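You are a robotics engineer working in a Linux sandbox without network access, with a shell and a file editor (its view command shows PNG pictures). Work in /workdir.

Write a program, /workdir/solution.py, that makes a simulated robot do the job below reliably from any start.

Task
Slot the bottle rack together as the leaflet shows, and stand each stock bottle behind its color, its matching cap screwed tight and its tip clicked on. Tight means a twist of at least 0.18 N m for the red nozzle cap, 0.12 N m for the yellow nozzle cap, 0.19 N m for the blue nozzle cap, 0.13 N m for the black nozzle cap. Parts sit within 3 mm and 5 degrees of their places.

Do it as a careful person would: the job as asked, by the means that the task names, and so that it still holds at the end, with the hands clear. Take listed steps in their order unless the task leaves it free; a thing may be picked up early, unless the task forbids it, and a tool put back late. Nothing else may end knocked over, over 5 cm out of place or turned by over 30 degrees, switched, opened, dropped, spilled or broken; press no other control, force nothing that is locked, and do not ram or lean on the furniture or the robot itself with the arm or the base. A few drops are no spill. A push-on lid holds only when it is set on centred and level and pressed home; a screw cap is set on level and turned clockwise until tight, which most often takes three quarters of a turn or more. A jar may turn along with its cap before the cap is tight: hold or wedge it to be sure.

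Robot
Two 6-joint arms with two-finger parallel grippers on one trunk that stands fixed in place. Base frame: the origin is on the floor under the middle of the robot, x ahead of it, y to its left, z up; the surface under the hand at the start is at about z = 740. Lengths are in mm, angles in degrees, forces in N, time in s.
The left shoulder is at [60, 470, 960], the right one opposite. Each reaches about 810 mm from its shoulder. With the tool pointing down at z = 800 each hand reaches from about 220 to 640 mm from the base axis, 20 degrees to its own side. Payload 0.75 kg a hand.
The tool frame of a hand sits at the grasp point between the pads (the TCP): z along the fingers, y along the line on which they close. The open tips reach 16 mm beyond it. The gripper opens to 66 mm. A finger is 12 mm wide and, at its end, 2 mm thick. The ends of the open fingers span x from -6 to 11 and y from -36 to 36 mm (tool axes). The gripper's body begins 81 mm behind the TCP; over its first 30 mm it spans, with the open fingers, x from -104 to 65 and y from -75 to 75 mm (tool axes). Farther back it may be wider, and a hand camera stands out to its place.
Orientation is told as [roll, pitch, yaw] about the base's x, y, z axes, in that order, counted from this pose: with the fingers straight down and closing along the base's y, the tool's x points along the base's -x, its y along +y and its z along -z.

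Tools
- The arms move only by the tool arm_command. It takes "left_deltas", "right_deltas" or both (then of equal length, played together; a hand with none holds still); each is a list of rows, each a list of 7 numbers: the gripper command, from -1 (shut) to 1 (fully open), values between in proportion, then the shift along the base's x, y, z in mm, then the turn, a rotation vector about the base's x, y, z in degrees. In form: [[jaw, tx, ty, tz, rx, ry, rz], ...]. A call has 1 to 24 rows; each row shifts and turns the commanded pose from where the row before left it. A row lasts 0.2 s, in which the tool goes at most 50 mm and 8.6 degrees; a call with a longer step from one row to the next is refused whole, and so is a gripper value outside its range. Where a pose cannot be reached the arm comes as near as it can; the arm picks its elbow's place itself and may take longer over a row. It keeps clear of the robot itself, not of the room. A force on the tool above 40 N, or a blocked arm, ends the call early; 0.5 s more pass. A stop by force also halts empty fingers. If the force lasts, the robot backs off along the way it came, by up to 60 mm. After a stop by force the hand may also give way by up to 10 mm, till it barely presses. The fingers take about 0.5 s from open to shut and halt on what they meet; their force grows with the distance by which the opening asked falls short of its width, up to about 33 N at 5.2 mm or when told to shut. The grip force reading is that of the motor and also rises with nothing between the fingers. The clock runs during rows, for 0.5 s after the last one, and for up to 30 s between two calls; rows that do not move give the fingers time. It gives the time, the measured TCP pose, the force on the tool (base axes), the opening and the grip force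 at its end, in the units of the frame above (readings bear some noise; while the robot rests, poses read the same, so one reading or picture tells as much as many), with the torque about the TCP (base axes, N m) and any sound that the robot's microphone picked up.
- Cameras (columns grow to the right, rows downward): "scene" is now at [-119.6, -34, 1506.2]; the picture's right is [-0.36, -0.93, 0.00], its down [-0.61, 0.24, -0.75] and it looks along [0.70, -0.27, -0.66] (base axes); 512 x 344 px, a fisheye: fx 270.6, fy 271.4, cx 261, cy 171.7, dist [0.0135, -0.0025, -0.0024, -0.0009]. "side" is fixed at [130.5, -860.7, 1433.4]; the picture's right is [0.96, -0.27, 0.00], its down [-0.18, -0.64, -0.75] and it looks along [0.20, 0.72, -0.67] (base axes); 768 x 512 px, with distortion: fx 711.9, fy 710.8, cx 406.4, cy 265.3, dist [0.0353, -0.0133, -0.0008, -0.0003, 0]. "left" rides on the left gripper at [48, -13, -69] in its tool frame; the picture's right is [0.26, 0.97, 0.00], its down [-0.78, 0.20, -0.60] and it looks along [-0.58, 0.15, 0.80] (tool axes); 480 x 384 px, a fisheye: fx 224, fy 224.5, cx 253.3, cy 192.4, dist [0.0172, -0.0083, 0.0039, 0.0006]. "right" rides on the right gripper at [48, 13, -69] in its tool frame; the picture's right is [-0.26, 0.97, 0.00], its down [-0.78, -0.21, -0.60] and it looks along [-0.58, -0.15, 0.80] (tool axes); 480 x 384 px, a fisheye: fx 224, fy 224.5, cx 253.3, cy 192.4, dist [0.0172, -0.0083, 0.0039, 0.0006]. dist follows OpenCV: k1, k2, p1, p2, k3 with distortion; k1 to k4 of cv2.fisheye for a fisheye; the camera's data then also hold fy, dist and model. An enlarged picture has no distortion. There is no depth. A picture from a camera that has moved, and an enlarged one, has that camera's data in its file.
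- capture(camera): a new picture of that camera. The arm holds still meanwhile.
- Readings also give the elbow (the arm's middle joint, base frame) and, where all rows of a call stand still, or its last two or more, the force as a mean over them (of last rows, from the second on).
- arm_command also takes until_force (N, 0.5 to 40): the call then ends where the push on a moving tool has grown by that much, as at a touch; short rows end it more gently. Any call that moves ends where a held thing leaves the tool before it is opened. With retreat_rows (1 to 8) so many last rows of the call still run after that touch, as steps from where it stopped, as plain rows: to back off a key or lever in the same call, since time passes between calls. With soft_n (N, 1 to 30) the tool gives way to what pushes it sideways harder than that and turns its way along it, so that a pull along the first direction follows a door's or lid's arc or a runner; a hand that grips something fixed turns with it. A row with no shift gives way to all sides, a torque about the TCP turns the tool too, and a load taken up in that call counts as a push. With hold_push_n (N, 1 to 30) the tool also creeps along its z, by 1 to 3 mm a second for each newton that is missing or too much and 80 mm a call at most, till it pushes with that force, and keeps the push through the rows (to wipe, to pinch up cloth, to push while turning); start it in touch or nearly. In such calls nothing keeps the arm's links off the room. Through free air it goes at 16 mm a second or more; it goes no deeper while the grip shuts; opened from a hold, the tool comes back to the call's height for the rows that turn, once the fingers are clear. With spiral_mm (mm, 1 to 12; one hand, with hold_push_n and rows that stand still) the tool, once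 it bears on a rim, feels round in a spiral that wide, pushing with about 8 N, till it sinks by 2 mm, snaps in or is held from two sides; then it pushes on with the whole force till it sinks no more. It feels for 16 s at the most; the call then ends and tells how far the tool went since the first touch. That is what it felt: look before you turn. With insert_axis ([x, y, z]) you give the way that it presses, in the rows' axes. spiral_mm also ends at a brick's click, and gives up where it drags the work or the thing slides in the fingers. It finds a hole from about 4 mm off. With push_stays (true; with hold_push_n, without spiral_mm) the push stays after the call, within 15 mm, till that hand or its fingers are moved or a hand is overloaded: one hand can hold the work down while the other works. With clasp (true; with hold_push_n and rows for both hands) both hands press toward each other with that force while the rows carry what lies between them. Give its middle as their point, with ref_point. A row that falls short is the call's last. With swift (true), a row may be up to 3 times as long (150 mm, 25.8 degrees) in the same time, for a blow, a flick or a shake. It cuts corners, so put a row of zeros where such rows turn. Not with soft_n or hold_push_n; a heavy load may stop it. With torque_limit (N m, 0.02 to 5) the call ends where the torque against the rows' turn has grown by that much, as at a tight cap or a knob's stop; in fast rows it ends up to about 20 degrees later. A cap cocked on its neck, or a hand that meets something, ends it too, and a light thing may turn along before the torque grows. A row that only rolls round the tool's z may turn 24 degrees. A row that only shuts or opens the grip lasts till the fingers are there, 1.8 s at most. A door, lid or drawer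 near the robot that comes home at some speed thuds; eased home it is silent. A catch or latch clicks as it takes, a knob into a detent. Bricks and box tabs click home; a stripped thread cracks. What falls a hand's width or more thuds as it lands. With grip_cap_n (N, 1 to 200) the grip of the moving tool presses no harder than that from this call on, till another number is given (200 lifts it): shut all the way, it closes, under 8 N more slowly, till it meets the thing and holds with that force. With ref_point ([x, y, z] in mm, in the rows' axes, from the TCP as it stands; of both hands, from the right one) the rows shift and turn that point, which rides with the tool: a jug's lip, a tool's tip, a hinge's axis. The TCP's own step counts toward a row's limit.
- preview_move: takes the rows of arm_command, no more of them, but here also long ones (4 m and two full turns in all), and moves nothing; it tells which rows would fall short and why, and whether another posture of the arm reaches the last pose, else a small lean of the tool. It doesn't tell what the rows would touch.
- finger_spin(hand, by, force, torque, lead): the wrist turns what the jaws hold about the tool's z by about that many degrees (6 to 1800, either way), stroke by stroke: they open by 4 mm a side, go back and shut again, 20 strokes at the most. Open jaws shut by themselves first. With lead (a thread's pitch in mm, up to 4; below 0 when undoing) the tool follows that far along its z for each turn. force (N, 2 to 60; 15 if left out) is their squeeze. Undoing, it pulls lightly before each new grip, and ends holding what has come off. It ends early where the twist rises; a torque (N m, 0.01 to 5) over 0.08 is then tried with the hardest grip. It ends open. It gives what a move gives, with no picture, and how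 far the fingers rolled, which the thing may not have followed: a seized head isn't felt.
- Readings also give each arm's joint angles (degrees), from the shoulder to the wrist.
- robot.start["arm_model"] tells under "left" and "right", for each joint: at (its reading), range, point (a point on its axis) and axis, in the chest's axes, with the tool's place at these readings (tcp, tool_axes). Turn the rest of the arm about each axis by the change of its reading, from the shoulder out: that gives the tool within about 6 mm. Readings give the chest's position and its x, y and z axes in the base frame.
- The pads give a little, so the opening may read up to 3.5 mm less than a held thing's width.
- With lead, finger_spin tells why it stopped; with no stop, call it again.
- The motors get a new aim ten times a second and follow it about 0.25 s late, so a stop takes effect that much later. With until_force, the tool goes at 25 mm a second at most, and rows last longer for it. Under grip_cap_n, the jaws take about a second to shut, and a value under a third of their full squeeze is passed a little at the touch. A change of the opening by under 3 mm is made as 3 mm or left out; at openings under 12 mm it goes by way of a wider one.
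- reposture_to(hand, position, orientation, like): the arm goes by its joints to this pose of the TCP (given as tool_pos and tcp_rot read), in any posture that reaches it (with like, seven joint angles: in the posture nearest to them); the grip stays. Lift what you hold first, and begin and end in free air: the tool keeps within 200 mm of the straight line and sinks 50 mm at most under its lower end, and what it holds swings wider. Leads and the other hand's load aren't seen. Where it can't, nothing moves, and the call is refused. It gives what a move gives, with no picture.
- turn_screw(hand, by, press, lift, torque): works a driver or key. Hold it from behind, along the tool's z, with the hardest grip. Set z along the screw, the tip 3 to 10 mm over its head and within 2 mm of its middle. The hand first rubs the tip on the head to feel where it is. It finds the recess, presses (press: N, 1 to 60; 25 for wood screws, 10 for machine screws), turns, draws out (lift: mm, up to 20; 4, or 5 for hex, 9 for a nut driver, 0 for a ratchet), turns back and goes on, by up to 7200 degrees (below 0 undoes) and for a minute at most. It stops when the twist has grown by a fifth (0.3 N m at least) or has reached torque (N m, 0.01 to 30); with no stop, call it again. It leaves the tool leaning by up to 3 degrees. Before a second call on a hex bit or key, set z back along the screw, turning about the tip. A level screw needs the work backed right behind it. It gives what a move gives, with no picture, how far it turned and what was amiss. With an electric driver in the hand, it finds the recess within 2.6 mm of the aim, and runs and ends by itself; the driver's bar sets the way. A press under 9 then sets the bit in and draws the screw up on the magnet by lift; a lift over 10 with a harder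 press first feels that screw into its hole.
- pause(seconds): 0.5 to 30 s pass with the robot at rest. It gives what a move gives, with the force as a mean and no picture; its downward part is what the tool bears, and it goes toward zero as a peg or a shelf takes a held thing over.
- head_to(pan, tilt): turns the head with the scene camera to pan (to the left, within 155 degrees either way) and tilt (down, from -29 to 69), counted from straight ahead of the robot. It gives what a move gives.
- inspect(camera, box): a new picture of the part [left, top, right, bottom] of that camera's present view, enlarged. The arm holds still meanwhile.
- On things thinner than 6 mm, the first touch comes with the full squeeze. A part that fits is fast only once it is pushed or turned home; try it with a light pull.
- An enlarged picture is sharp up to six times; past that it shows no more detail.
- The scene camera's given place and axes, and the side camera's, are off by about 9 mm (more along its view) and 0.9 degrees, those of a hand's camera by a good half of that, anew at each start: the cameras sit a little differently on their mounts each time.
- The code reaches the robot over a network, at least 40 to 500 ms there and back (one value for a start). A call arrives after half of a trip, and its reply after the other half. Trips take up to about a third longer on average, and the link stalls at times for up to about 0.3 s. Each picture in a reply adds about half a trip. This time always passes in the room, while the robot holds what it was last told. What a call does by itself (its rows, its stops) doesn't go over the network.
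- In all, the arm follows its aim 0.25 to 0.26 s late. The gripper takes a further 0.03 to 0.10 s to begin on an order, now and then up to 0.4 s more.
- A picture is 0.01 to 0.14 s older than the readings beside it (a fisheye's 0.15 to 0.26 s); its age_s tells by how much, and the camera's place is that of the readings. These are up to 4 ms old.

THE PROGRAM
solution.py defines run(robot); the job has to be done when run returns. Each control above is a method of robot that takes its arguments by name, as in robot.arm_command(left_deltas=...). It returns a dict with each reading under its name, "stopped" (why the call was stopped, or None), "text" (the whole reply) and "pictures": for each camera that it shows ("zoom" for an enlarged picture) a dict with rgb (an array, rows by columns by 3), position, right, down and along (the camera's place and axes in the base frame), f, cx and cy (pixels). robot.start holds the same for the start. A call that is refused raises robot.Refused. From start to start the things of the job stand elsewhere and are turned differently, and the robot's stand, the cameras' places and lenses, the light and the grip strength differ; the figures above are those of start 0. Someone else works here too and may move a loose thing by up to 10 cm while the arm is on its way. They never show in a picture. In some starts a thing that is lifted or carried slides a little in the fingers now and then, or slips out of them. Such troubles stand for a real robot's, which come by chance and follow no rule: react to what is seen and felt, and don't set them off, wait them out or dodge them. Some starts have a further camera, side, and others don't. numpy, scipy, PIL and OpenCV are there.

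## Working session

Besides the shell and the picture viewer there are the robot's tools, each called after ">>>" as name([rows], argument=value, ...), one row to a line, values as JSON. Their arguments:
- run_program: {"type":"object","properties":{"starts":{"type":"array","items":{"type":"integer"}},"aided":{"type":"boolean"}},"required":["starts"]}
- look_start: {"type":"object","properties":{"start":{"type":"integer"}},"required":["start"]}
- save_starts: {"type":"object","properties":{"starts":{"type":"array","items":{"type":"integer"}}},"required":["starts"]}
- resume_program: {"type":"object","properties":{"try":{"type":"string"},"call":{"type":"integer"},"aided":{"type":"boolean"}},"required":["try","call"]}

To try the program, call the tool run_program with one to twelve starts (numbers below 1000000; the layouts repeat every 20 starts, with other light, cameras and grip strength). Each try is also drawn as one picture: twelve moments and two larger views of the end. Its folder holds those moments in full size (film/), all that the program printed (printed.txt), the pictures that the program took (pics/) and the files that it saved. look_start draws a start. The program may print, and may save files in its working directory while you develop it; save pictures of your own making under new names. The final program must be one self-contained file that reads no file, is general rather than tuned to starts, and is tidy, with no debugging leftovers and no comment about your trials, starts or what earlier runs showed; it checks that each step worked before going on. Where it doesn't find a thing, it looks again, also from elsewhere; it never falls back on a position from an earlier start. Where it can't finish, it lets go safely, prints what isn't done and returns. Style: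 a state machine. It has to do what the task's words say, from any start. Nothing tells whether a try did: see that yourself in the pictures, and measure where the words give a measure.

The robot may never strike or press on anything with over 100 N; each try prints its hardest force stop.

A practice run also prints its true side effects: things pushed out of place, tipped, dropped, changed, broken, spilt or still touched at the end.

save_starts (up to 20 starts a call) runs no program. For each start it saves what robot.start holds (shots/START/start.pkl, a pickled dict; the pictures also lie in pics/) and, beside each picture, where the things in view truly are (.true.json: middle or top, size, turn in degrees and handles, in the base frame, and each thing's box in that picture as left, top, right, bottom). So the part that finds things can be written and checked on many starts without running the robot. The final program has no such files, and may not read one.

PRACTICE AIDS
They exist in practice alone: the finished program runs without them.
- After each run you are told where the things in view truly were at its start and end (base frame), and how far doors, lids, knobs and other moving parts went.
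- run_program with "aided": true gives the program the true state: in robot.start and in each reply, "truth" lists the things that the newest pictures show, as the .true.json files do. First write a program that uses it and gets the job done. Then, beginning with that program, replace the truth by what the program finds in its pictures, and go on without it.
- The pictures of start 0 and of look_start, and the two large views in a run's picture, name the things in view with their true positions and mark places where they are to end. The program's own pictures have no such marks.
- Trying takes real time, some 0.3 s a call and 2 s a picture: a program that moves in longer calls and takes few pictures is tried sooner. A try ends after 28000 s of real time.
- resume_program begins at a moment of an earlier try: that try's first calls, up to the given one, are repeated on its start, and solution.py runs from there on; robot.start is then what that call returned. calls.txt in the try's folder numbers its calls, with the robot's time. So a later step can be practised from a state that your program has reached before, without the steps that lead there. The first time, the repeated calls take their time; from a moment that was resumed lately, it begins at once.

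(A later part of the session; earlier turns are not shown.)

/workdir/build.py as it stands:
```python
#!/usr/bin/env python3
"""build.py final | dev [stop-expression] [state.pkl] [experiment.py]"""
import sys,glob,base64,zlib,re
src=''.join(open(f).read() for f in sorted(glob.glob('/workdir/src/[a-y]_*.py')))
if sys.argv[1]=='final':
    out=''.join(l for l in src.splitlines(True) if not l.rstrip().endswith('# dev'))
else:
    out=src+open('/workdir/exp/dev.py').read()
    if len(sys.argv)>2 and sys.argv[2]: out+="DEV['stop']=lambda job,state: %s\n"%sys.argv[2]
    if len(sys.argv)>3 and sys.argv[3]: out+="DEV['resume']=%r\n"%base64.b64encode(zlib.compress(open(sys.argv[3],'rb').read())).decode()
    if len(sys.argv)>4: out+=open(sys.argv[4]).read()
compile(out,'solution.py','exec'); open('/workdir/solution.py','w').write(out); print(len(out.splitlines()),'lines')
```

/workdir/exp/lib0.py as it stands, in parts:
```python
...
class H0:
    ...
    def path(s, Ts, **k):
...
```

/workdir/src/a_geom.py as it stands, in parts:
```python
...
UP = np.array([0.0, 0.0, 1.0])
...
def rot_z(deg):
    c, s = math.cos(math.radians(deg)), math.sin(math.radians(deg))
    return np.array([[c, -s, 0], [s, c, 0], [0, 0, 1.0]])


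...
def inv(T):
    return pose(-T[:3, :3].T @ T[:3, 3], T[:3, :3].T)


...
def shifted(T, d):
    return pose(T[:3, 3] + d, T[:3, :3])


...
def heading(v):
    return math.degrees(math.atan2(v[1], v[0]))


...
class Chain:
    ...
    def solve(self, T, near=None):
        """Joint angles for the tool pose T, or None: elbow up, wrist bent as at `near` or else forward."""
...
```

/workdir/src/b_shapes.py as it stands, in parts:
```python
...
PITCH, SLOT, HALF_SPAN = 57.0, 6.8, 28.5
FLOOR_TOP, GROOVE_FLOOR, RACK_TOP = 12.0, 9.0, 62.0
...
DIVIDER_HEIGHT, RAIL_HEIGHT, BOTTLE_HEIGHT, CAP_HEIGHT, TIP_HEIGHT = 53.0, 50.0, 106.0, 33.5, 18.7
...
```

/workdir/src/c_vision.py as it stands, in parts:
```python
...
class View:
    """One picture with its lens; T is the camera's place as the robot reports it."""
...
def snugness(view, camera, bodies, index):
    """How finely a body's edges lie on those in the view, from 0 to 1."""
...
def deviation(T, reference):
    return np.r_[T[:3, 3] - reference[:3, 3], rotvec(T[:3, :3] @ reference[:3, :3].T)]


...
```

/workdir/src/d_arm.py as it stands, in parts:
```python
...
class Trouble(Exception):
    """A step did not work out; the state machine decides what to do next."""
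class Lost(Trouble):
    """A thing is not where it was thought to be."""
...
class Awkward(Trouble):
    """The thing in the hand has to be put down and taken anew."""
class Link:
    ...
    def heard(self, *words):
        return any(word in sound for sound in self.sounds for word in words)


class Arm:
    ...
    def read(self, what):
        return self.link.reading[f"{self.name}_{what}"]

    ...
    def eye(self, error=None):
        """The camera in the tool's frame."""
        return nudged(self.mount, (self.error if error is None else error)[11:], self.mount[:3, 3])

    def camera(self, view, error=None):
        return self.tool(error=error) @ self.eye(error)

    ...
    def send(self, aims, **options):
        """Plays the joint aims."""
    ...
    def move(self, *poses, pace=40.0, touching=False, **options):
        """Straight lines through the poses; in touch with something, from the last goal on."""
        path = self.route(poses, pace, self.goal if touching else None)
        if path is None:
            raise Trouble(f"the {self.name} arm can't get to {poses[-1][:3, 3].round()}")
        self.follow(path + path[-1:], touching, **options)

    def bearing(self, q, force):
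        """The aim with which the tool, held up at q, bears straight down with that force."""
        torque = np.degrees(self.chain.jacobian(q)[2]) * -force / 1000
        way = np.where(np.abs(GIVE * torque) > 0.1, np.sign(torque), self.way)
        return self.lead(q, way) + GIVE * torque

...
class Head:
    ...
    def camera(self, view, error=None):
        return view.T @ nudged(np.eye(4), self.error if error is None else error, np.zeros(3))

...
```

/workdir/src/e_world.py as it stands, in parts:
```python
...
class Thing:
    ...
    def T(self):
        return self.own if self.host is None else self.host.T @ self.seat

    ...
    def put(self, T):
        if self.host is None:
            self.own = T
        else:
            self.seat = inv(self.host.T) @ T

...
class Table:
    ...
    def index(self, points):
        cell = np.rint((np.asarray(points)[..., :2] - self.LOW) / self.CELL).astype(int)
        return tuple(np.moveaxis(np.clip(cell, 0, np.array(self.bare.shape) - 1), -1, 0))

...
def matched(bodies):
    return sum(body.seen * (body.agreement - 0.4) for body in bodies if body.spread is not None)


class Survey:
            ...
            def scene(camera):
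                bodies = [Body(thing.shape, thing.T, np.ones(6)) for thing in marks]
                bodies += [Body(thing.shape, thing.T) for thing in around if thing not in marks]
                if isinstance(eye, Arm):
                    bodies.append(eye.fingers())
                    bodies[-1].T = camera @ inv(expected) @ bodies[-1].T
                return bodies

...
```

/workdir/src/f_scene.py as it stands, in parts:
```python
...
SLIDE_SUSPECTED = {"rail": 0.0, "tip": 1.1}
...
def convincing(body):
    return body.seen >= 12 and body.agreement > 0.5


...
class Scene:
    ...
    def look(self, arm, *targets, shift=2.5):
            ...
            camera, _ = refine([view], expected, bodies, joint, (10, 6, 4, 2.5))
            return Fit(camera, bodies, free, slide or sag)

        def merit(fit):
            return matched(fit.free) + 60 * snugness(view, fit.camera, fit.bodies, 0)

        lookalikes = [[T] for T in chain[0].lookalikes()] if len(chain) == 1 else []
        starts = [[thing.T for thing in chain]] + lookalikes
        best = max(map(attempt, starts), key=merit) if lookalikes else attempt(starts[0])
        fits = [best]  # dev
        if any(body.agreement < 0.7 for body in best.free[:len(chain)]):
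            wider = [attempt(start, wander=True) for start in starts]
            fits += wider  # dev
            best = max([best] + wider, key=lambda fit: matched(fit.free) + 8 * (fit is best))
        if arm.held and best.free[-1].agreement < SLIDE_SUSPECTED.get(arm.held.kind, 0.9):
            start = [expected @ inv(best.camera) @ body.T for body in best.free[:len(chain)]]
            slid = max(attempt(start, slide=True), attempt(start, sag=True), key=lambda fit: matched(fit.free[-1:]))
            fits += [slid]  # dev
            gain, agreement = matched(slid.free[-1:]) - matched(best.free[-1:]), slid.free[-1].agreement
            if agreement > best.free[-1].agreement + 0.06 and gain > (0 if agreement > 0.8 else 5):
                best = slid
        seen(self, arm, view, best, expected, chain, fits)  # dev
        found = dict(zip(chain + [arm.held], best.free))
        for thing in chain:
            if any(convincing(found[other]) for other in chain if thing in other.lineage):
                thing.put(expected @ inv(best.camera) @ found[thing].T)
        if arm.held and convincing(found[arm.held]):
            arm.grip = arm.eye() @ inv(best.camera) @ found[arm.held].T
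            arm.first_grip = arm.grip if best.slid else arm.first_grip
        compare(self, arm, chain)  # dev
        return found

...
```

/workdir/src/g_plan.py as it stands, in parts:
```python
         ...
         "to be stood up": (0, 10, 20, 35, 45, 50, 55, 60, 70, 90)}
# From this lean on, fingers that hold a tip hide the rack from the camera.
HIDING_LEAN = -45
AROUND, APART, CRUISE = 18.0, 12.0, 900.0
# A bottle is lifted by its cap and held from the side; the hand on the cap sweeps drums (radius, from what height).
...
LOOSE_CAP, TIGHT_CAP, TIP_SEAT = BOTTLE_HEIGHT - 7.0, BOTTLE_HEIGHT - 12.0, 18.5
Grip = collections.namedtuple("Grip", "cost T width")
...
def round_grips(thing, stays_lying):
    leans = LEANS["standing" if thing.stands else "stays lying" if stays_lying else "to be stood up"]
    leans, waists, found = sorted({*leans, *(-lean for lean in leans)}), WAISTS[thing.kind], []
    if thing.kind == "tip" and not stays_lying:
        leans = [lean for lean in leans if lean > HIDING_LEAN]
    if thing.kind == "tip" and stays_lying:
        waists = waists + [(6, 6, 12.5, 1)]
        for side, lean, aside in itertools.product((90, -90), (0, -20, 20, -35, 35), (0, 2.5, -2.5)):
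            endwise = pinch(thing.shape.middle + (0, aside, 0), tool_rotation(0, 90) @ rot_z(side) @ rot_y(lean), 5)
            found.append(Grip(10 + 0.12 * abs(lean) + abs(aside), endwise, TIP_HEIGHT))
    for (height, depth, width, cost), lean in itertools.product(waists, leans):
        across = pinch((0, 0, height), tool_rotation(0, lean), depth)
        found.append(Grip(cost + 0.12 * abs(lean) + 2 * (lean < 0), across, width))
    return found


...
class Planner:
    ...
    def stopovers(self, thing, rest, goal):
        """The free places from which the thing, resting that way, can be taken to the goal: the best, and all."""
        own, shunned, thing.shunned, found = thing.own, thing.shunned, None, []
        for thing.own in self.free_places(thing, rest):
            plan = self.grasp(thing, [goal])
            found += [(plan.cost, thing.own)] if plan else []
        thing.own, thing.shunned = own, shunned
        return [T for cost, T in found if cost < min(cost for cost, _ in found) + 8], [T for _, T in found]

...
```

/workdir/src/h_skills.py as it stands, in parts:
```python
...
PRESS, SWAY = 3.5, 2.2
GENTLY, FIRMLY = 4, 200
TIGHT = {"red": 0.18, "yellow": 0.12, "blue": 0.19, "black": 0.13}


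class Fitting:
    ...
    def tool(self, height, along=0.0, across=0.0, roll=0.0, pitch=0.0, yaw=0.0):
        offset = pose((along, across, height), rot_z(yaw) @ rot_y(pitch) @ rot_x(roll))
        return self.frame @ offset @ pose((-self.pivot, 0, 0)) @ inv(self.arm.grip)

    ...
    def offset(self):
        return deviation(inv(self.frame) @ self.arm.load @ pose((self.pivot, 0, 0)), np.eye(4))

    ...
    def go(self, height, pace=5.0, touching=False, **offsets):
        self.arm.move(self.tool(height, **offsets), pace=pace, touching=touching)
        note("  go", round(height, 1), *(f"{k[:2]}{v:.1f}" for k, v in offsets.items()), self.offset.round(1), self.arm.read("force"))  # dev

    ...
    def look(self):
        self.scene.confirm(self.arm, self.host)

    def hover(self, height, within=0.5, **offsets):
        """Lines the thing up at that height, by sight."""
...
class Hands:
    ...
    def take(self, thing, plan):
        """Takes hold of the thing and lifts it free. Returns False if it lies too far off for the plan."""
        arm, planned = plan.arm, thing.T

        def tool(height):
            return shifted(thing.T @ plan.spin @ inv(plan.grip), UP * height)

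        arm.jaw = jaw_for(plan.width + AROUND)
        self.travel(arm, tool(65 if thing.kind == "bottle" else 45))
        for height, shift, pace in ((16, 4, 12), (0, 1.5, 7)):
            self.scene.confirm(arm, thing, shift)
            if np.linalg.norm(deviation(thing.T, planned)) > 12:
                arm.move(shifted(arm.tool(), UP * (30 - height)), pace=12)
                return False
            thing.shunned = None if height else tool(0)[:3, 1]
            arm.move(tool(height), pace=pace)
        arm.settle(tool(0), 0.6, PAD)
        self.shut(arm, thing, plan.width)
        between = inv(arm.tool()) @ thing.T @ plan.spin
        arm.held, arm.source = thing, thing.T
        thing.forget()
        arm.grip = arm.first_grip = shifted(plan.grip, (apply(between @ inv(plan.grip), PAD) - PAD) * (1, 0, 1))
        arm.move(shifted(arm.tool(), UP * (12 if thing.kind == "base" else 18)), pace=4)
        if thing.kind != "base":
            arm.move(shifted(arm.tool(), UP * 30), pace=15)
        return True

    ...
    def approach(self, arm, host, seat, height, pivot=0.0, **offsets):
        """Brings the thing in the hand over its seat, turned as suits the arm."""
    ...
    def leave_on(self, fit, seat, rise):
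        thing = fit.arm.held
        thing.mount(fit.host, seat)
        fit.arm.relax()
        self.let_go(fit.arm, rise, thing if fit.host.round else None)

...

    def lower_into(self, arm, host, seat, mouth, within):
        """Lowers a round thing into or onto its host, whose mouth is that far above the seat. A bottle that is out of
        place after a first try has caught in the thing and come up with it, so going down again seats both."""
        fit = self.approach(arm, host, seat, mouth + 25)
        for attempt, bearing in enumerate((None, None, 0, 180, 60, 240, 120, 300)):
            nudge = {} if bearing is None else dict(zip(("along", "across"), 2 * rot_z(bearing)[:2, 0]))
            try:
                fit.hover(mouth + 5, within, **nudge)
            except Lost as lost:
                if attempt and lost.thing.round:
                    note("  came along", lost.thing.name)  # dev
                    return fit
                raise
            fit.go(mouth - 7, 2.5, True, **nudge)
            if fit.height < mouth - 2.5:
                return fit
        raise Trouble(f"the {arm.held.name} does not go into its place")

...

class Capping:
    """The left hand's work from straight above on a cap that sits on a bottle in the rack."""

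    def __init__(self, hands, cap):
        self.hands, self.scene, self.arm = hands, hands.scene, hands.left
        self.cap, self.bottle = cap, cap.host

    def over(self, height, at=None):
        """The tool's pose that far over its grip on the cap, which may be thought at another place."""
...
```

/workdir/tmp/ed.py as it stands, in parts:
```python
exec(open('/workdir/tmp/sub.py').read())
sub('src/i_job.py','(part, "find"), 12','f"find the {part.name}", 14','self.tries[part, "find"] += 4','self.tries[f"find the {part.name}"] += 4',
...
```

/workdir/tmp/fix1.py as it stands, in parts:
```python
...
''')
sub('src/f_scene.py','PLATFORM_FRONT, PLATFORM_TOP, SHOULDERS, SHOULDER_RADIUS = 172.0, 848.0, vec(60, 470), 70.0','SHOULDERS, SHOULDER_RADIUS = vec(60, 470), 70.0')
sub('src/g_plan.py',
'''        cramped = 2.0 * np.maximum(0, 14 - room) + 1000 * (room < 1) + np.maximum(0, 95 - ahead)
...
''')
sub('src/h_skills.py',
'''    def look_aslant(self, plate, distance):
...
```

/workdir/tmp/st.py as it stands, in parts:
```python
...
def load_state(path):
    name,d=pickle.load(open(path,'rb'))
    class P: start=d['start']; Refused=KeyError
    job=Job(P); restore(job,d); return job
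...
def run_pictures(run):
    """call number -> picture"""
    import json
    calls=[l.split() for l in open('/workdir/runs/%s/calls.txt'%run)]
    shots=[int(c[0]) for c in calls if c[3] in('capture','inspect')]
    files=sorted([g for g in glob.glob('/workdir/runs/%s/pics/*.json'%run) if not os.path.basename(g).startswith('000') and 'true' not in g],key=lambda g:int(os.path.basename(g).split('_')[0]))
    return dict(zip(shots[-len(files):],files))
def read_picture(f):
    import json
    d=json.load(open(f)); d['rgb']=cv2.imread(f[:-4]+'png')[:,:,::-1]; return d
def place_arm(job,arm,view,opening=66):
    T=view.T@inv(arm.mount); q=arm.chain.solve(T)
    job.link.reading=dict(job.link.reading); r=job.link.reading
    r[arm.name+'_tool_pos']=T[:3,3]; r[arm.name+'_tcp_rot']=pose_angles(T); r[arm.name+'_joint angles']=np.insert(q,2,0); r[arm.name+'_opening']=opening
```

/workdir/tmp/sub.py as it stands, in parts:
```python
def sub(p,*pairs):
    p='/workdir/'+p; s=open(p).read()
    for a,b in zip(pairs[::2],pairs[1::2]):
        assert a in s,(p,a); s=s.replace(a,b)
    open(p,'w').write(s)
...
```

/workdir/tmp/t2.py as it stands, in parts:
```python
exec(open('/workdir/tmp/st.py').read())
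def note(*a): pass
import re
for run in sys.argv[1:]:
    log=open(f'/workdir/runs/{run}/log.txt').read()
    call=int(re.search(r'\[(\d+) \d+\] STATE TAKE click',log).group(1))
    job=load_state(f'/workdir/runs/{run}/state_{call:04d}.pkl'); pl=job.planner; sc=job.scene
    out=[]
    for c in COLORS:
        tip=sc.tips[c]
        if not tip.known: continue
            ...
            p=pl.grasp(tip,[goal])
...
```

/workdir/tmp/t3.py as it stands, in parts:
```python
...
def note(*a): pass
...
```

```bash
cd /workdir; sed -n 190,251p src/b_shapes.py; cat src/d_arm.py | sed -n 130,300p
```

```text
    beads += [(x, y, z, 16) for x, z in ((-52, -122), (-74, -118), (-95, -114)) for y in (-10, 10)]
    beads += [(x, 0, z, 14) for x, z in ((-35, -97), (-60, -97), (-90, -95))]
    beads += [(54, y, -77, 13) for y in (-15, 0, 15)]
    return np.array(beads + [(0, 0, z, 40) for z in (-120, -160, -200)], float)


FINGER_END, FINGER_MIDDLE = 16.0, 4.0
PITCH, SLOT, HALF_SPAN = 57.0, 6.8, 28.5
FLOOR_TOP, GROOVE_FLOOR, RACK_TOP = 12.0, 9.0, 62.0
STATIONS = [PITCH * k for k in range(-2, 3)]
CELLS = {name: PITCH * (k - 1.5) for k, name in enumerate(COLORS)}
DIVIDER_HEIGHT, RAIL_HEIGHT, BOTTLE_HEIGHT, CAP_HEIGHT, TIP_HEIGHT = 53.0, 50.0, 106.0, 33.5, 18.7


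def rack_base_shape():
    grooves, slots = ([(x, SLOT, depth) for x in STATIONS] for depth in (FLOOR_TOP - GROOVE_FLOOR, 25.7))
    floor = notched_plate(132, (-48, 48), (0, FLOOR_TOP), top=grooves)
    wall = notched_plate(132, (HALF_SPAN - 3, HALF_SPAN + 3), (FLOOR_TOP, RACK_TOP), top=slots)
    blocks = [((-132, -48, 0), (132, 48, FLOOR_TOP)), ((-132, HALF_SPAN - 3, 0), (132, HALF_SPAN + 3, RACK_TOP))]
    return Faceted(PINE, floor[0] + wall[0], floor[1] + wall[1], blocks)


def divider_shape():
    pieces, edges = notched_plate(44, (-3, 3), (0, DIVIDER_HEIGHT), [(-HALF_SPAN, SLOT, 28)], [(HALF_SPAN, SLOT, 28.3)])
    return Faceted(WALNUT, pieces, edges, [((-44, -3, 0), (44, 3, DIVIDER_HEIGHT))], step=1.0)


def rail_shape():
    pieces, edges = notched_plate(132, (-3, 3), (0, RAIL_HEIGHT), bottom=[(x, SLOT, 24.5) for x in STATIONS])
    labels = [(-114, 114, 26.5, 47.5, WHITE)]
    for name, x in CELLS.items():
        labels += [(x - 25.5, x + 25.5, 28.5, 45.3, COLORS[name]), (x - 14.8, x + 14.8, 6, 20, COLORS[name])]
    for left, right, bottom, top, _ in labels[1:]:
        ring = [(left, -3, bottom), (right, -3, bottom), (right, -3, top), (left, -3, top)]
        edges += zip(ring, ring[1:] + ring[:1])
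    return Faceted(PINE, pieces, edges, [((-132, -3, 0), (132, 3, RAIL_HEIGHT))], labels, step=1.5)


def bottle_shape(c):
    profile = [(0, 0, WHITE, 0), (21.5, 0, WHITE, 0), (23.4, 2, WHITE, 0), (23.4, 14, c, 1), (23.4, 79, WHITE, 1),
               (23.4, 84, WHITE, 0), (21.8, 87.5, WHITE, 0), (13, 93, WHITE, 0), (13, BOTTLE_HEIGHT, WHITE, 0),
               (11.8, BOTTLE_HEIGHT, MOTLEY, 1), (11.8, 92, MOTLEY, 0), (0, 92, MOTLEY, 0)]
    return Turned(c, profile, [(23.4, 85), (20.5, 89), (13, BOTTLE_HEIGHT)])


def cap_shape(c):
    profile = [(0, 0, c, 0), (16.2, 0, c, 1), (16.2, 13, c, 1), (7.2, 13, c, 0), (4.6, 18.5, c, 0), (3, 18.5, c, 0),
               (3, 27, c, 0), (1.7, CAP_HEIGHT, c, 1), (0, CAP_HEIGHT, c, 0)]
    return Turned(c, profile, [(16.3, 13), (7, 18.5), (3, CAP_HEIGHT)], step=0.6)


def tip_shape(c):
    profile = [(0, 0, c, 0), (6.25, 0, c, 1), (6.25, 15, c, 0), (5.6, 17, c, 0), (4.2, TIP_HEIGHT - 0.2, c, 1),
               (0, TIP_HEIGHT, c, 0)]
    return Turned(c, profile, [(6.25, TIP_HEIGHT)], step=0.5)


BASE, DIVIDER, RAIL = rack_base_shape(), divider_shape(), rail_shape()
PEG_RADIUS, PEG_HEIGHT = 2.5, 7.0
BOTTLE = {name: bottle_shape(c) for name, c in COLORS.items()}
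CAP = {name: cap_shape(c) for name, c in COLORS.items()}
TIP = {name: tip_shape(c) for name, c in COLORS.items()}
        rows = self.rows(aims)
        calls = math.ceil(len(rows) / ROWS)
        for k in range(calls):
            part = rows[k * len(rows) // calls:(k + 1) * len(rows) // calls]
            stopped = self.link.call("arm_command", **{self.name + "_deltas": part}, **options)["stopped"]
            if stopped:
                self.aim, self.goal, self.way = self.q, self.q, np.zeros(6)
                raise Trouble(f"the {self.name} arm was stopped: {stopped}")
        self.aim = aims[-1]

    def follow(self, path, touching=False, **options):
        """Goes through the joint angles of the path, leading each joint by its sag and friction."""
        aims, aim, last, way = [], self.aim, self.goal if touching else self.q, self.way
        for q in path:
            moves = np.abs(q - last) > 0.03
            way = np.where(moves, np.sign(q - last), way)
            aim = np.where(moves, self.lead(q, way), aim)
            last = np.where(moves, q, last)
            aims.append(aim)
        before = self.q
        old = self.aim  # dev
        self.send(aims, **options)
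        moved(self, before, old, aims, path, way, touching)  # dev
        self.way, self.goal = way, last
        if not touching:
            driven = np.abs(last - before) > 0.03
            self.drift = self.drift + 0.25 * driven * np.clip(last - self.q, -1, 1)

    def line(self, start, end, near, pace=40.0):
        """Joint angles along a straight line, in steps of at most `pace`; None where the arm can't."""
        swing = rotvec(end[:3, :3] @ start[:3, :3].T)
        ahead = [unit(T[:3, 1] * (1, 1, 0) + 1e-9) for T in (start, end)]
        short = wrap(heading(ahead[1]) - heading(ahead[0])) if np.linalg.norm(swing) > 30 else 0.0
        for about_z in (short, short - math.copysign(360, short)):
            tilt = rotvec(rot_z(-about_z) @ end[:3, :3] @ start[:3, :3].T)
            shift = end[:3, 3] - start[:3, 3]
            n = int(max(np.linalg.norm(shift) / pace, (abs(about_z) + np.linalg.norm(tilt)) / 8.0)) + 1
            path, q = [], near
            for share in np.arange(1, n + 1) / n:
                T = pose(start[:3, 3] + shift * share, rot_z(about_z * share) @ turn(tilt * share) @ start[:3, :3])
                before, q = q, self.solve(T, q)
                if q is None or np.abs(q - before).max() > 40 or abs(q[5]) > 173:
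                    break
                path.append(q)
            else:
                return path
        return None

    def route(self, poses, pace=40.0, near=None):
        near = self.q if near is None else near
        path, start = [], self.tool(near)
        for end in poses:
            leg = self.line(start, end, near, pace)
            if leg is None:
                return None
            path, start, near = path + leg, end, leg[-1]
        return path

    def move(self, *poses, pace=40.0, touching=False, **options):
        """Straight lines through the poses; in touch with something, from the last goal on."""
        path = self.route(poses, pace, self.goal if touching else None)
        if path is None:
            raise Trouble(f"the {self.name} arm can't get to {poses[-1][:3, 3].round()}")
        self.follow(path + path[-1:], touching, **options)

    def bearing(self, q, force):
        """The aim with which the tool, held up at q, bears straight down with that force."""
        torque = np.degrees(self.chain.jacobian(q)[2]) * -force / 1000
        way = np.where(np.abs(GIVE * torque) > 0.1, np.sign(torque), self.way)
        return self.lead(q, way) + GIVE * torque

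    def relax(self):
        """Stops pressing on whatever the tool touches."""
        self.send([self.lead(self.q)] * 2)
        self.goal, self.way = self.q, np.zeros(6)

    def settle(self, T, within=0.5, point=(0, 0, 0), tries=6):
        """Corrects until `point` of the tool is that near its place, seen from above. Returns the miss."""
        lags = 0
        for attempt in range(tries + 1):
            now = self.tool()
            miss = apply(T, point) - apply(now, point)
            lags = lags + 1 if miss[2] < -3 else 0
            if lags == 4:
                raise Trouble(f"the {self.name} hand is held up by something")
            twist = rotvec(T[:3, :3] @ now[:3, :3].T)
            if attempt == tries or (np.hypot(*miss[:2]) < within and abs(miss[2]) < 1 + 2 * within
                                    and np.abs(twist).max() < 0.3 + within):
                return miss
            J = self.chain.jacobian(self.q)
            J[:3] += np.radians(np.cross(J[3:].T, now[:3, :3] @ vec(*point))).T
            weight = vec(1, 1, 0.3, 0.6, 0.6, 1.0)
            stiff = vec(1.5, 2.0, 1.5, 0.3, 0.3, 0.3) * (np.linalg.norm(miss) < 2.5)
            A = np.vstack([J * weight[:, None], np.diag(stiff)])
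            step = np.linalg.lstsq(A, np.r_[np.r_[miss, twist] * weight, np.zeros(6)], rcond=None)[0]
            self.follow([self.q + step])

    def set_opening(self, opening, **options):
        self.jaw = jaw_for(opening)
        self.send([self.aim], **options)

    def repost(self, T, like=None):
        """Goes to T by the joints, which also tells exactly where the arm aims."""
        self.drift = np.zeros(6)
        aim = self.lead(self.solve(T, like))
        target = self.chain.forward(aim)
        self.link.call("reposture_to", hand=self.name, position=target[:3, 3].tolist(),
                       orientation=pose_angles(target).tolist(), like=np.insert(aim, 2, 0.0).tolist())
        self.aim, self.goal, self.way = aim, self.q, np.zeros(6)

    @property
    def grips(self):
        """Whether the shut fingers are as far apart as what they should hold is wide."""
        return -4 < self.read("opening") - self.width < 2

    @property
    def load(self):
        """The pose of the thing in the hand."""
        return self.tool() @ self.grip

    def suppose_slid(self, way):
        """Takes the thing in the hand to sit that much further along its own x."""
        self.grip, self.first_grip = (grip @ pose((way, 0, 0)) for grip in (self.grip, self.first_grip))

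    def picture(self):
        return View(self.link.call("capture", camera=self.name)["pictures"][self.name], self.cast)

    def fingers(self):
        return Body(fingers_shape(round(max(self.read("opening"), 0.5)), 1.0), self.tool(), rides=True)


class Head:
    """The scene camera."""

    def __init__(self, link):
        self.link, self.cast = link, colour_cast(link.robot.start["pictures"]["scene"])
        self.error, self.doubt = np.zeros(6), vec(6, 6, 10, 0.7, 0.7, 0.7)

    def camera(self, view, error=None):
        return view.T @ nudged(np.eye(4), self.error if error is None else error, np.zeros(3))

    def panorama(self, low, high, tilt=52.0, focal=850.0, tile=(170, 114)):
        """Enlarged pictures of the table between two corners, joined into one view."""
        self.link.call("head_to", pan=5.0, tilt=tilt)
        whole = View(self.link.call("capture", camera="scene")["pictures"]["scene"])
        corners = np.array([(x, y, z) for x in np.linspace(low[0], high[0], 5) for y in np.linspace(low[1], high[1], 5)
                            for z in (TABLE_TOP, TABLE_TOP + 120)])
        local = apply(inv(whole.T), corners)
        uv = np.clip(whole.project(local), 0, (whole.width, whole.height))
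        flat = local[:, :2] / local[:, 2:] * focal
        origin, size = flat.min(0), np.ptp(flat, axis=0).astype(int)
        ticks = [(origin[k] + np.arange(size[k])) / focal for k in (0, 1)]
        rays = np.dstack([*np.meshgrid(*ticks), np.ones(size[::-1])])
        rgb, depth = np.zeros((*size[::-1], 3), np.uint8), np.zeros(size[::-1], np.float32)
        counts = np.ceil(np.ptp(uv, axis=0) / (0.9 * np.array(tile))).astype(int)
        for cell in np.ndindex(*counts):
            middle = uv.min(0) + np.ptp(uv, axis=0) * (np.array(cell) + 0.5) / counts
            corner = np.clip(middle - np.array(tile) / 2, 0, vec(whole.width, whole.height) - tile).astype(int)
            part = self.link.call("inspect", camera="scene", box=[*corner.tolist(), *(corner + tile).tolist()])
            part = View(part["pictures"]["zoom"])
            at = part.project(rays @ (whole.T[:3, :3].T @ part.T[:3, :3])).astype(np.float32)
            inside = np.minimum(at, (part.width - 1, part.height - 1) - at).min(-1)
            tones = cv2.remap(part.rgb, at[..., 0], at[..., 1], cv2.INTER_CUBIC)
            own, usual = tones[::4, ::4], whole.sample(whole.tones, whole.project(rays[::4, ::4]))
            fair = (inside[::4, ::4] > 0) & (np.maximum(usual.max(-1), own.max(-1)) < 240) & (usual.min(-1) > 40)
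            gain = np.median(usual[fair].sum(-1) / (own[fair].sum(-1) + 1)) if fair.sum() > 100 else 1.0
            rgb[inside > depth] = np.minimum(tones[inside > depth] * gain, 255)
            depth = np.maximum(depth, inside)
        right, down, along = whole.T[:3, :3].T
        return View({"rgb": rgb, "position": whole.T[:3, 3], "right": right, "down": down, "along": along,
                     "f": focal, "cx": -origin[0], "cy": -origin[1]}, self.cast)
```

```bash
cd /workdir; cp -r src tmp/src_before_fix52; cat > tmp/e1.py <<'E'
exec(open('/workdir/tmp/sub.py').read())
sub('src/f_scene.py',
'''        def merit(fit):
            return matched(fit.free) + 60 * snugness(view, fit.camera, fit.bodies, 0)
''','''        def merit(fit):
            return matched(fit.free) + 60 * snugness(view, fit.camera, fit.bodies, 0)

        def poses(fit):
            return [expected @ inv(fit.camera) @ body.T for body in fit.free[:len(chain)]]
''',
'''        best = max(map(attempt, starts), key=merit) if lookalikes else attempt(starts[0])
''','''        best = first = max(map(attempt, starts), key=merit) if lookalikes else attempt(starts[0])
''',
'''        if arm.held and best.free[-1].agreement < SLIDE_SUSPECTED.get(arm.held.kind, 0.9):
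            start = [expected @ inv(best.camera) @ body.T for body in best.free[:len(chain)]]
''','''        if self.base in chain and best.free[0].agreement < 0.85 and (best is not first or not self.base.riders):
            start = poses(best)
            cells_on = [attempt([shifted(T, k * PITCH * start[0][:3, 0]) for T in start]) for k in (-2, -1, 1, 2)]
            fits += cells_on  # dev
            best = max([best] + cells_on, key=lambda fit: matched(fit.free) + 40 * (fit is best))
        if arm.held and best.free[-1].agreement < SLIDE_SUSPECTED.get(arm.held.kind, 0.9):
            start = poses(best)
''',
'''        for thing in chain:
            if any(convincing(found[other]) for other in chain if thing in other.lineage):
                thing.put(expected @ inv(best.camera) @ found[thing].T)
''','''        for thing, T in zip(chain, poses(best)):
            if any(convincing(found[other]) for other in chain if thing in other.lineage):
                thing.put(T)
''')
sub('src/g_plan.py',
'''        found.append(Grip(cost + 0.12 * abs(lean) + 2 * (lean < 0), across, width))
''','''        flat = 0 if stays_lying else 0.5 * max(0, abs(lean) - FLAT_LEAN)
        found.append(Grip(cost + 0.12 * abs(lean) + 2 * (lean < 0) + flat, across, width))
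''',
'''# From this lean on, fingers that hold a tip hide the rack from the camera.
HIDING_LEAN = -45
''','''# From the first lean on, fingers that hold a tip hide the rack; from the second on, its distance is hard to see.
HIDING_LEAN, FLAT_LEAN = -45, 55
''',
'''min(cost for cost, _ in found) + 8]''','''min(cost for cost, _ in found) + 5]''')
sub('src/h_skills.py',
'''GENTLY, FIRMLY = 4, 200
''','''GENTLY, FIRMLY = 4, 200
# Where to try a round thing on its seat: along the camera's line of sight, which is the less certain, and across it.
NUDGES = [(0, 0), (0, 0), (2, 0), (-2, 0), (4, 0), (-4, 0), (0, 2), (0, -2), (6, 0), (-6, 0)]
''',
'''                arm.move(shifted(arm.tool(), UP * (30 - height)), pace=12)
                return False
''','''                if thing.kind in ("base", "rail"):
                    raise Lost(thing, "has been moved")
                arm.move(shifted(arm.tool(), UP * (30 - height)), pace=12)
                return False
''')
s=open('src/h_skills.py').read()
a=s.index('    def lower_into('); b=s.index('class Capping')
s=s[:a]+'''    def entries(self, arm, host, seat, mouth, within):
        """Tries a round thing on its host, whose mouth is that far above the seat, and yields each time that it
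        sinks in. A bottle that is out of place after a try has caught in the thing and come up with it, so going
        down again seats both."""
        fit = self.approach(arm, host, seat, mouth + 25)
        middle, sight = fit.seat, rot_z(heading((arm.tool() @ arm.eye())[:3, 2] @ host.T[:3, :3]))
        for attempt, nudge in enumerate(NUDGES):
            fit.seat = shifted(middle, sight[:, :2] @ nudge)
            note("  nudge", nudge, sight[:2, 0] @ host.T[:2, :2].T @ self.scene.base.T[:2, :2])  # dev
            try:
                fit.hover(mouth + 5, within)
                fit.go(mouth - 7, 2.5, True)
                sunk = fit.height < mouth - 2.5
            except Lost as lost:
                if not (attempt and lost.thing.round):
                    raise
                note("  came along", lost.thing.name)  # dev
                sunk = True
            if sunk:
                yield fit
        raise Awkward(f"the {arm.held.name} does not go into its place")

    def stand_in(self, arm, seat):
        fit = next(self.entries(arm, self.scene.base, seat, RACK_TOP - FLOOR_TOP, 0.7))
        fit.go(8, 8)
        fit.go(-2.5, 4, True)
        self.leave_on(fit, seat, 62)

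    def set_on(self, arm, bottle, seat):
        fit = next(self.entries(arm, bottle, seat, BOTTLE_HEIGHT - LOOSE_CAP, 0.5))
        fit.go(-2.5, 5, True)
        self.leave_on(fit, seat, 45)

    def click_on(self, arm, cap, seat):
        """A tip that sinks and does not click has passed beside the nozzle, and is tried again."""
        self.link.sounds.clear()
        for fit in self.entries(arm, cap, seat, CAP_HEIGHT - TIP_SEAT, 0.4):
            fit.go(2, 2.5)
            for force in (4, 8, 12, 16, 21, 26, 32):
                if not self.link.heard("snap", "click") and fit.height > -3.5:
                    arm.send([arm.bearing(arm.solve(fit.tool(min(fit.height, 3) - 2), arm.q), force)] * 3)
                    note("  press", force, fit.offset.round(1), arm.read("force"))  # dev
            if self.link.heard("snap", "click"):
                return self.leave_on(fit, seat, 40)
            arm.move(shifted(arm.tool(), UP * (CAP_HEIGHT - TIP_SEAT + 7 - fit.height)), pace=5)


'''+s[b:]
open('src/h_skills.py','w').write(s)
E
python tmp/e1.py; grep -n "def eye" -A8 src/d_arm.py; grep -n "def heading" -A4 src/a_geom.py; grep -n "def shifted" -A4 src/a_geom.py; sed -n 30,62p src/d_arm.py
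```

```text
84:    def eye(self, error=None):
85-        """The camera in the tool's frame."""
86-        return nudged(self.mount, (self.error if error is None else error)[11:], self.mount[:3, 3])
87-
88-    def camera(self, view, error=None):
89-        return self.tool(error=error) @ self.eye(error)
90-
91-    def solve(self, T, near=None):
92-        q = self.chain.solve(inv(self.footing(self.error)) @ T, near)
82:def heading(v):
83-    return math.degrees(math.atan2(v[1], v[0]))
84-
85-
86-def angle_between(a, b):
74:def shifted(T, d):
75-    return pose(T[:3, 3] + d, T[:3, :3])
76-
77-
78-def wrap(deg):


class Link:
    """The robot's controls, with the newest readings and the sounds heard."""

    def __init__(self, robot):
        self.robot, self.reading, self.sounds = robot, robot.start, []

    def call(self, control, **arguments):
        try:
            reply = getattr(self.robot, control)(**arguments)
        except self.robot.Refused as refusal:
            raise Trouble(f"{control} was refused: {refusal}")
        if "left_tool_pos" in reply:
            self.reading = reply
        self.sounds.append(str(reply.get("heard") or ""))
        heard(self, control, reply)  # dev
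        return reply

    def heard(self, *words):
        return any(word in sound for sound in self.sounds for word in words)


class Arm:
    """One arm. Poses are true ones: the readings corrected by `error`, which the cameras calibrate."""

    def __init__(self, link, name):
        start = link.robot.start
        self.link, self.name = link, name
        self.chain = Chain(start["arm_model"][name], vec(*start["chest position"]))
        self.mount = inv(read_pose(start, name)) @ View(start["pictures"][name]).T
        self.cast = colour_cast(start["pictures"][name])
        self.error, self.doubt = np.zeros(len(ARM_DOUBT)), ARM_DOUBT
```

```bash
cd /workdir; cat > tmp/e2.py <<'E'
exec(open('/workdir/tmp/sub.py').read())
sub('src/h_skills.py',
'''            fit.seat = shifted(middle, sight[:, :2] @ nudge)
''','''            tried, fit.seat = fit.seat, shifted(middle, sight[:, :2] @ nudge)
''',
'''                sunk = True
''','''                fit.seat, sunk = tried, True
''',
'''        raise Awkward(f"the {arm.held.name} does not go into its place")''','''        raise Trouble(f"the {arm.held.name} does not go into its place")''')
E
python tmp/e2.py; ./build.py dev; cat tmp/env.py; cat > tmp/b3.py <<'E'
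exec(open('/workdir/tmp/st.py').read())
def note(*a): pass
def compare(*a): pass
def seen(scene, arm, view, best, expected, chain, fits): print([(round(matched(f.free)),round(f.free[0].agreement,2)) for f in fits])
run='051_start324'
print(sorted(glob.glob(f'/workdir/runs/{run}/state_*'))[:4])
job=load_state(sorted(glob.glob(f'/workdir/runs/{run}/state_*'))[2]); pics=run_pictures(run)
import time
for call in (47,50):
    d=read_picture(pics[call]); name=os.path.basename(pics[call]).split('_')[1][:-5]; arm=getattr(job.hands,name)
    view=View(d,arm.cast); place_arm(job,arm,view,24); arm.picture=lambda:view
    before=job.scene.base.T.copy(); t=time.time()
    job.scene.look(arm,job.scene.base,shift=4); print(call,deviation(job.scene.base.T,before).round(1),time.time()-t)
E
export OMP_NUM_THREADS=1 OPENBLAS_NUM_THREADS=1; python tmp/b3.py; timeout 300 python tmp/t2.py 051_start325 050_start283 050_start304 051_start326 2>&1 | cut -c1-330
```

```text
2953 lines
import sys,pickle,glob,time,os; sys.path.insert(0,'/workdir/tmp')
for f in sorted(glob.glob('/workdir/src/[a-y]_*.py')): exec(compile(open(f).read(),f,'exec'))
exec(open('/workdir/tmp/draw.py').read())
from sheet import sheet
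from truth import truth
np.set_printoptions(precision=2,suppress=True,linewidth=200)
['/workdir/runs/051_start324/state_0000.pkl', '/workdir/runs/051_start324/state_0036.pkl', '/workdir/runs/051_start324/state_0040.pkl', '/workdir/runs/051_start324/state_0043.pkl']
[(-94, np.float64(0.21)), (40, np.float64(0.49)), (-10, np.float64(0.36)), (32, np.float64(0.49)), (256, np.float64(0.84)), (188, np.float64(0.77))]
47 [-33.4  39.1  -0.   -0.   -0.3   2.4] 0.9665534496307373
[(343, np.float64(0.96))]
50 [ 0.5 -0.2 -0.  -0.   0.1  0.1] 0.18725228309631348
051_start325 red 10 [(16, 'r', -50), (17, 'r', -50)] | yellow 10 [(17, 'r', -50), (18, 'r', -50)] | blue 10 [(17, 'l', -50), (17, 'r', -55)] | black 10 [(15, 'r', -50), (16, 'r', -50)]
050_start283 red 9 [(16, 'r', -50), (19, 'r', -50)] | yellow 9 [(16, 'r', -50), (19, 'r', -50)] | blue 9 [(16, 'r', -50), (19, 'r', -50)] | black 9 [(16, 'r', 35), (19, 'r', -50)]
050_start304 red 2 [(28, 'l', -70), (32, 'l', -70)] | yellow 5 [(17, 'r', -50), (23, 'r', -50)] | blue 9 [(17, 'r', -50), (20, 'r', -60)] | black 9 [(17, 'r', -50), (20, 'r', -60)]
051_start326 red 9 [(16, 'r', -50), (17, 'r', -50)] | yellow 9 [(17, 'r', -50), (17, 'r', -50)] | blue 9 [(17, 'l', -50), (17, 'r', -50)] | black 9 [(17, 'r', -50), (18, 'l', -50)]
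```

```bash
cd /workdir; grep -B2 "RECOVER.*base is not" runs/05[01]_start*/log.txt | cut -c6-260 | head -24
```

```text
050_start279/log.txt-[960 1888]   look base 0.88/8 [ 0.1 -0.6  0.  -0.  -0.  -0. ] | yellow bottle 0.00/0 [ 0.1 -0.6  0.  -0.  -0.  -0. ] | yellow cap 0.00/0 [ 0.1 -0.6  0.  -0.  -0.  -0. ] | HELD 0.95/21 [-0.  -0.1  0.3  0.  -0.1  0. ] [15, 16, 15]
050_start279/log.txt-[960 1888]   BIAS tip [0.1 1.4 2.8] [0.2 1.7 2.9]
050_start279/log.txt:[960 1888] STATE RECOVER click the yellow tip on the base is not where it was

050_start316/log.txt-[992 1802] STATE FIT click the blue tip on 
050_start316/log.txt-[994 1808]   look base 1.00/7 [-0.  -0.2 -0.   0.  -0.   0.1] | blue bottle 0.00/0 [-0.  -0.2 -0.   0.  -0.   0.1] | blue cap 0.00/0 [-0.  -0.3 -0.   0.  -0.   0.1] | HELD 0.94/16 [-1.1  0.1 -0.8 -0.  -0.1  0.1] [13, 13, 12]
050_start316/log.txt:[994 1808] STATE RECOVER click the blue tip on the base is not where it was

050_start316/log.txt-[1021 1854] STATE FIT click the blue tip on 
050_start316/log.txt-[1023 1860]   look base 0.83/6 [ 0.3 -0.5  0.   0.  -0.   0.2] | blue bottle 0.00/0 [ 0.3 -0.6  0.   0.  -0.   0.2] | blue cap 0.00/0 [ 0.3 -0.7  0.   0.  -0.   0.2] | HELD 0.85/13 [ 0.9  0.1 -0.  -0.   0.   0. ] [8, 10, 12]
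050_start316/log.txt:[1023 1860] STATE RECOVER click the blue tip on the base is not where it was

050_start316/log.txt-[1046 1902] STATE FIT click the blue tip on 
050_start316/log.txt-[1048 1908]   look base 1.00/8 [-0.5 -0.4 -0.   0.1 -0.   0.4] | blue bottle 0.00/0 [-0.5 -0.6 -0.   0.1 -0.   0.4] | blue cap 0.00/0 [-0.5 -0.7 -0.   0.1 -0.   0.4] | HELD 1.00/14 [-1.4  0.1 -2.7 -0.  -2.   0.1] SLID [12, 12, 13]
050_start316/log.txt:[1048 1908] STATE RECOVER click the blue tip on the base is not where it was

050_start316/log.txt-[1072 1951] STATE FIT click the blue tip on 
050_start316/log.txt-[1074 1957]   look base 0.83/6 [-0.2 -0.5 -0.   0.  -0.   0. ] | blue bottle 0.00/0 [-0.2 -0.6 -0.   0.  -0.   0. ] | blue cap 0.00/0 [-0.2 -0.6 -0.   0.  -0.   0. ] | HELD 0.88/16 [-0.3  0.  -0.2 -0.  -0.   0. ] [10, 11, 11]
050_start316/log.txt:[1074 1957] STATE RECOVER click the blue tip on the base is not where it was
```

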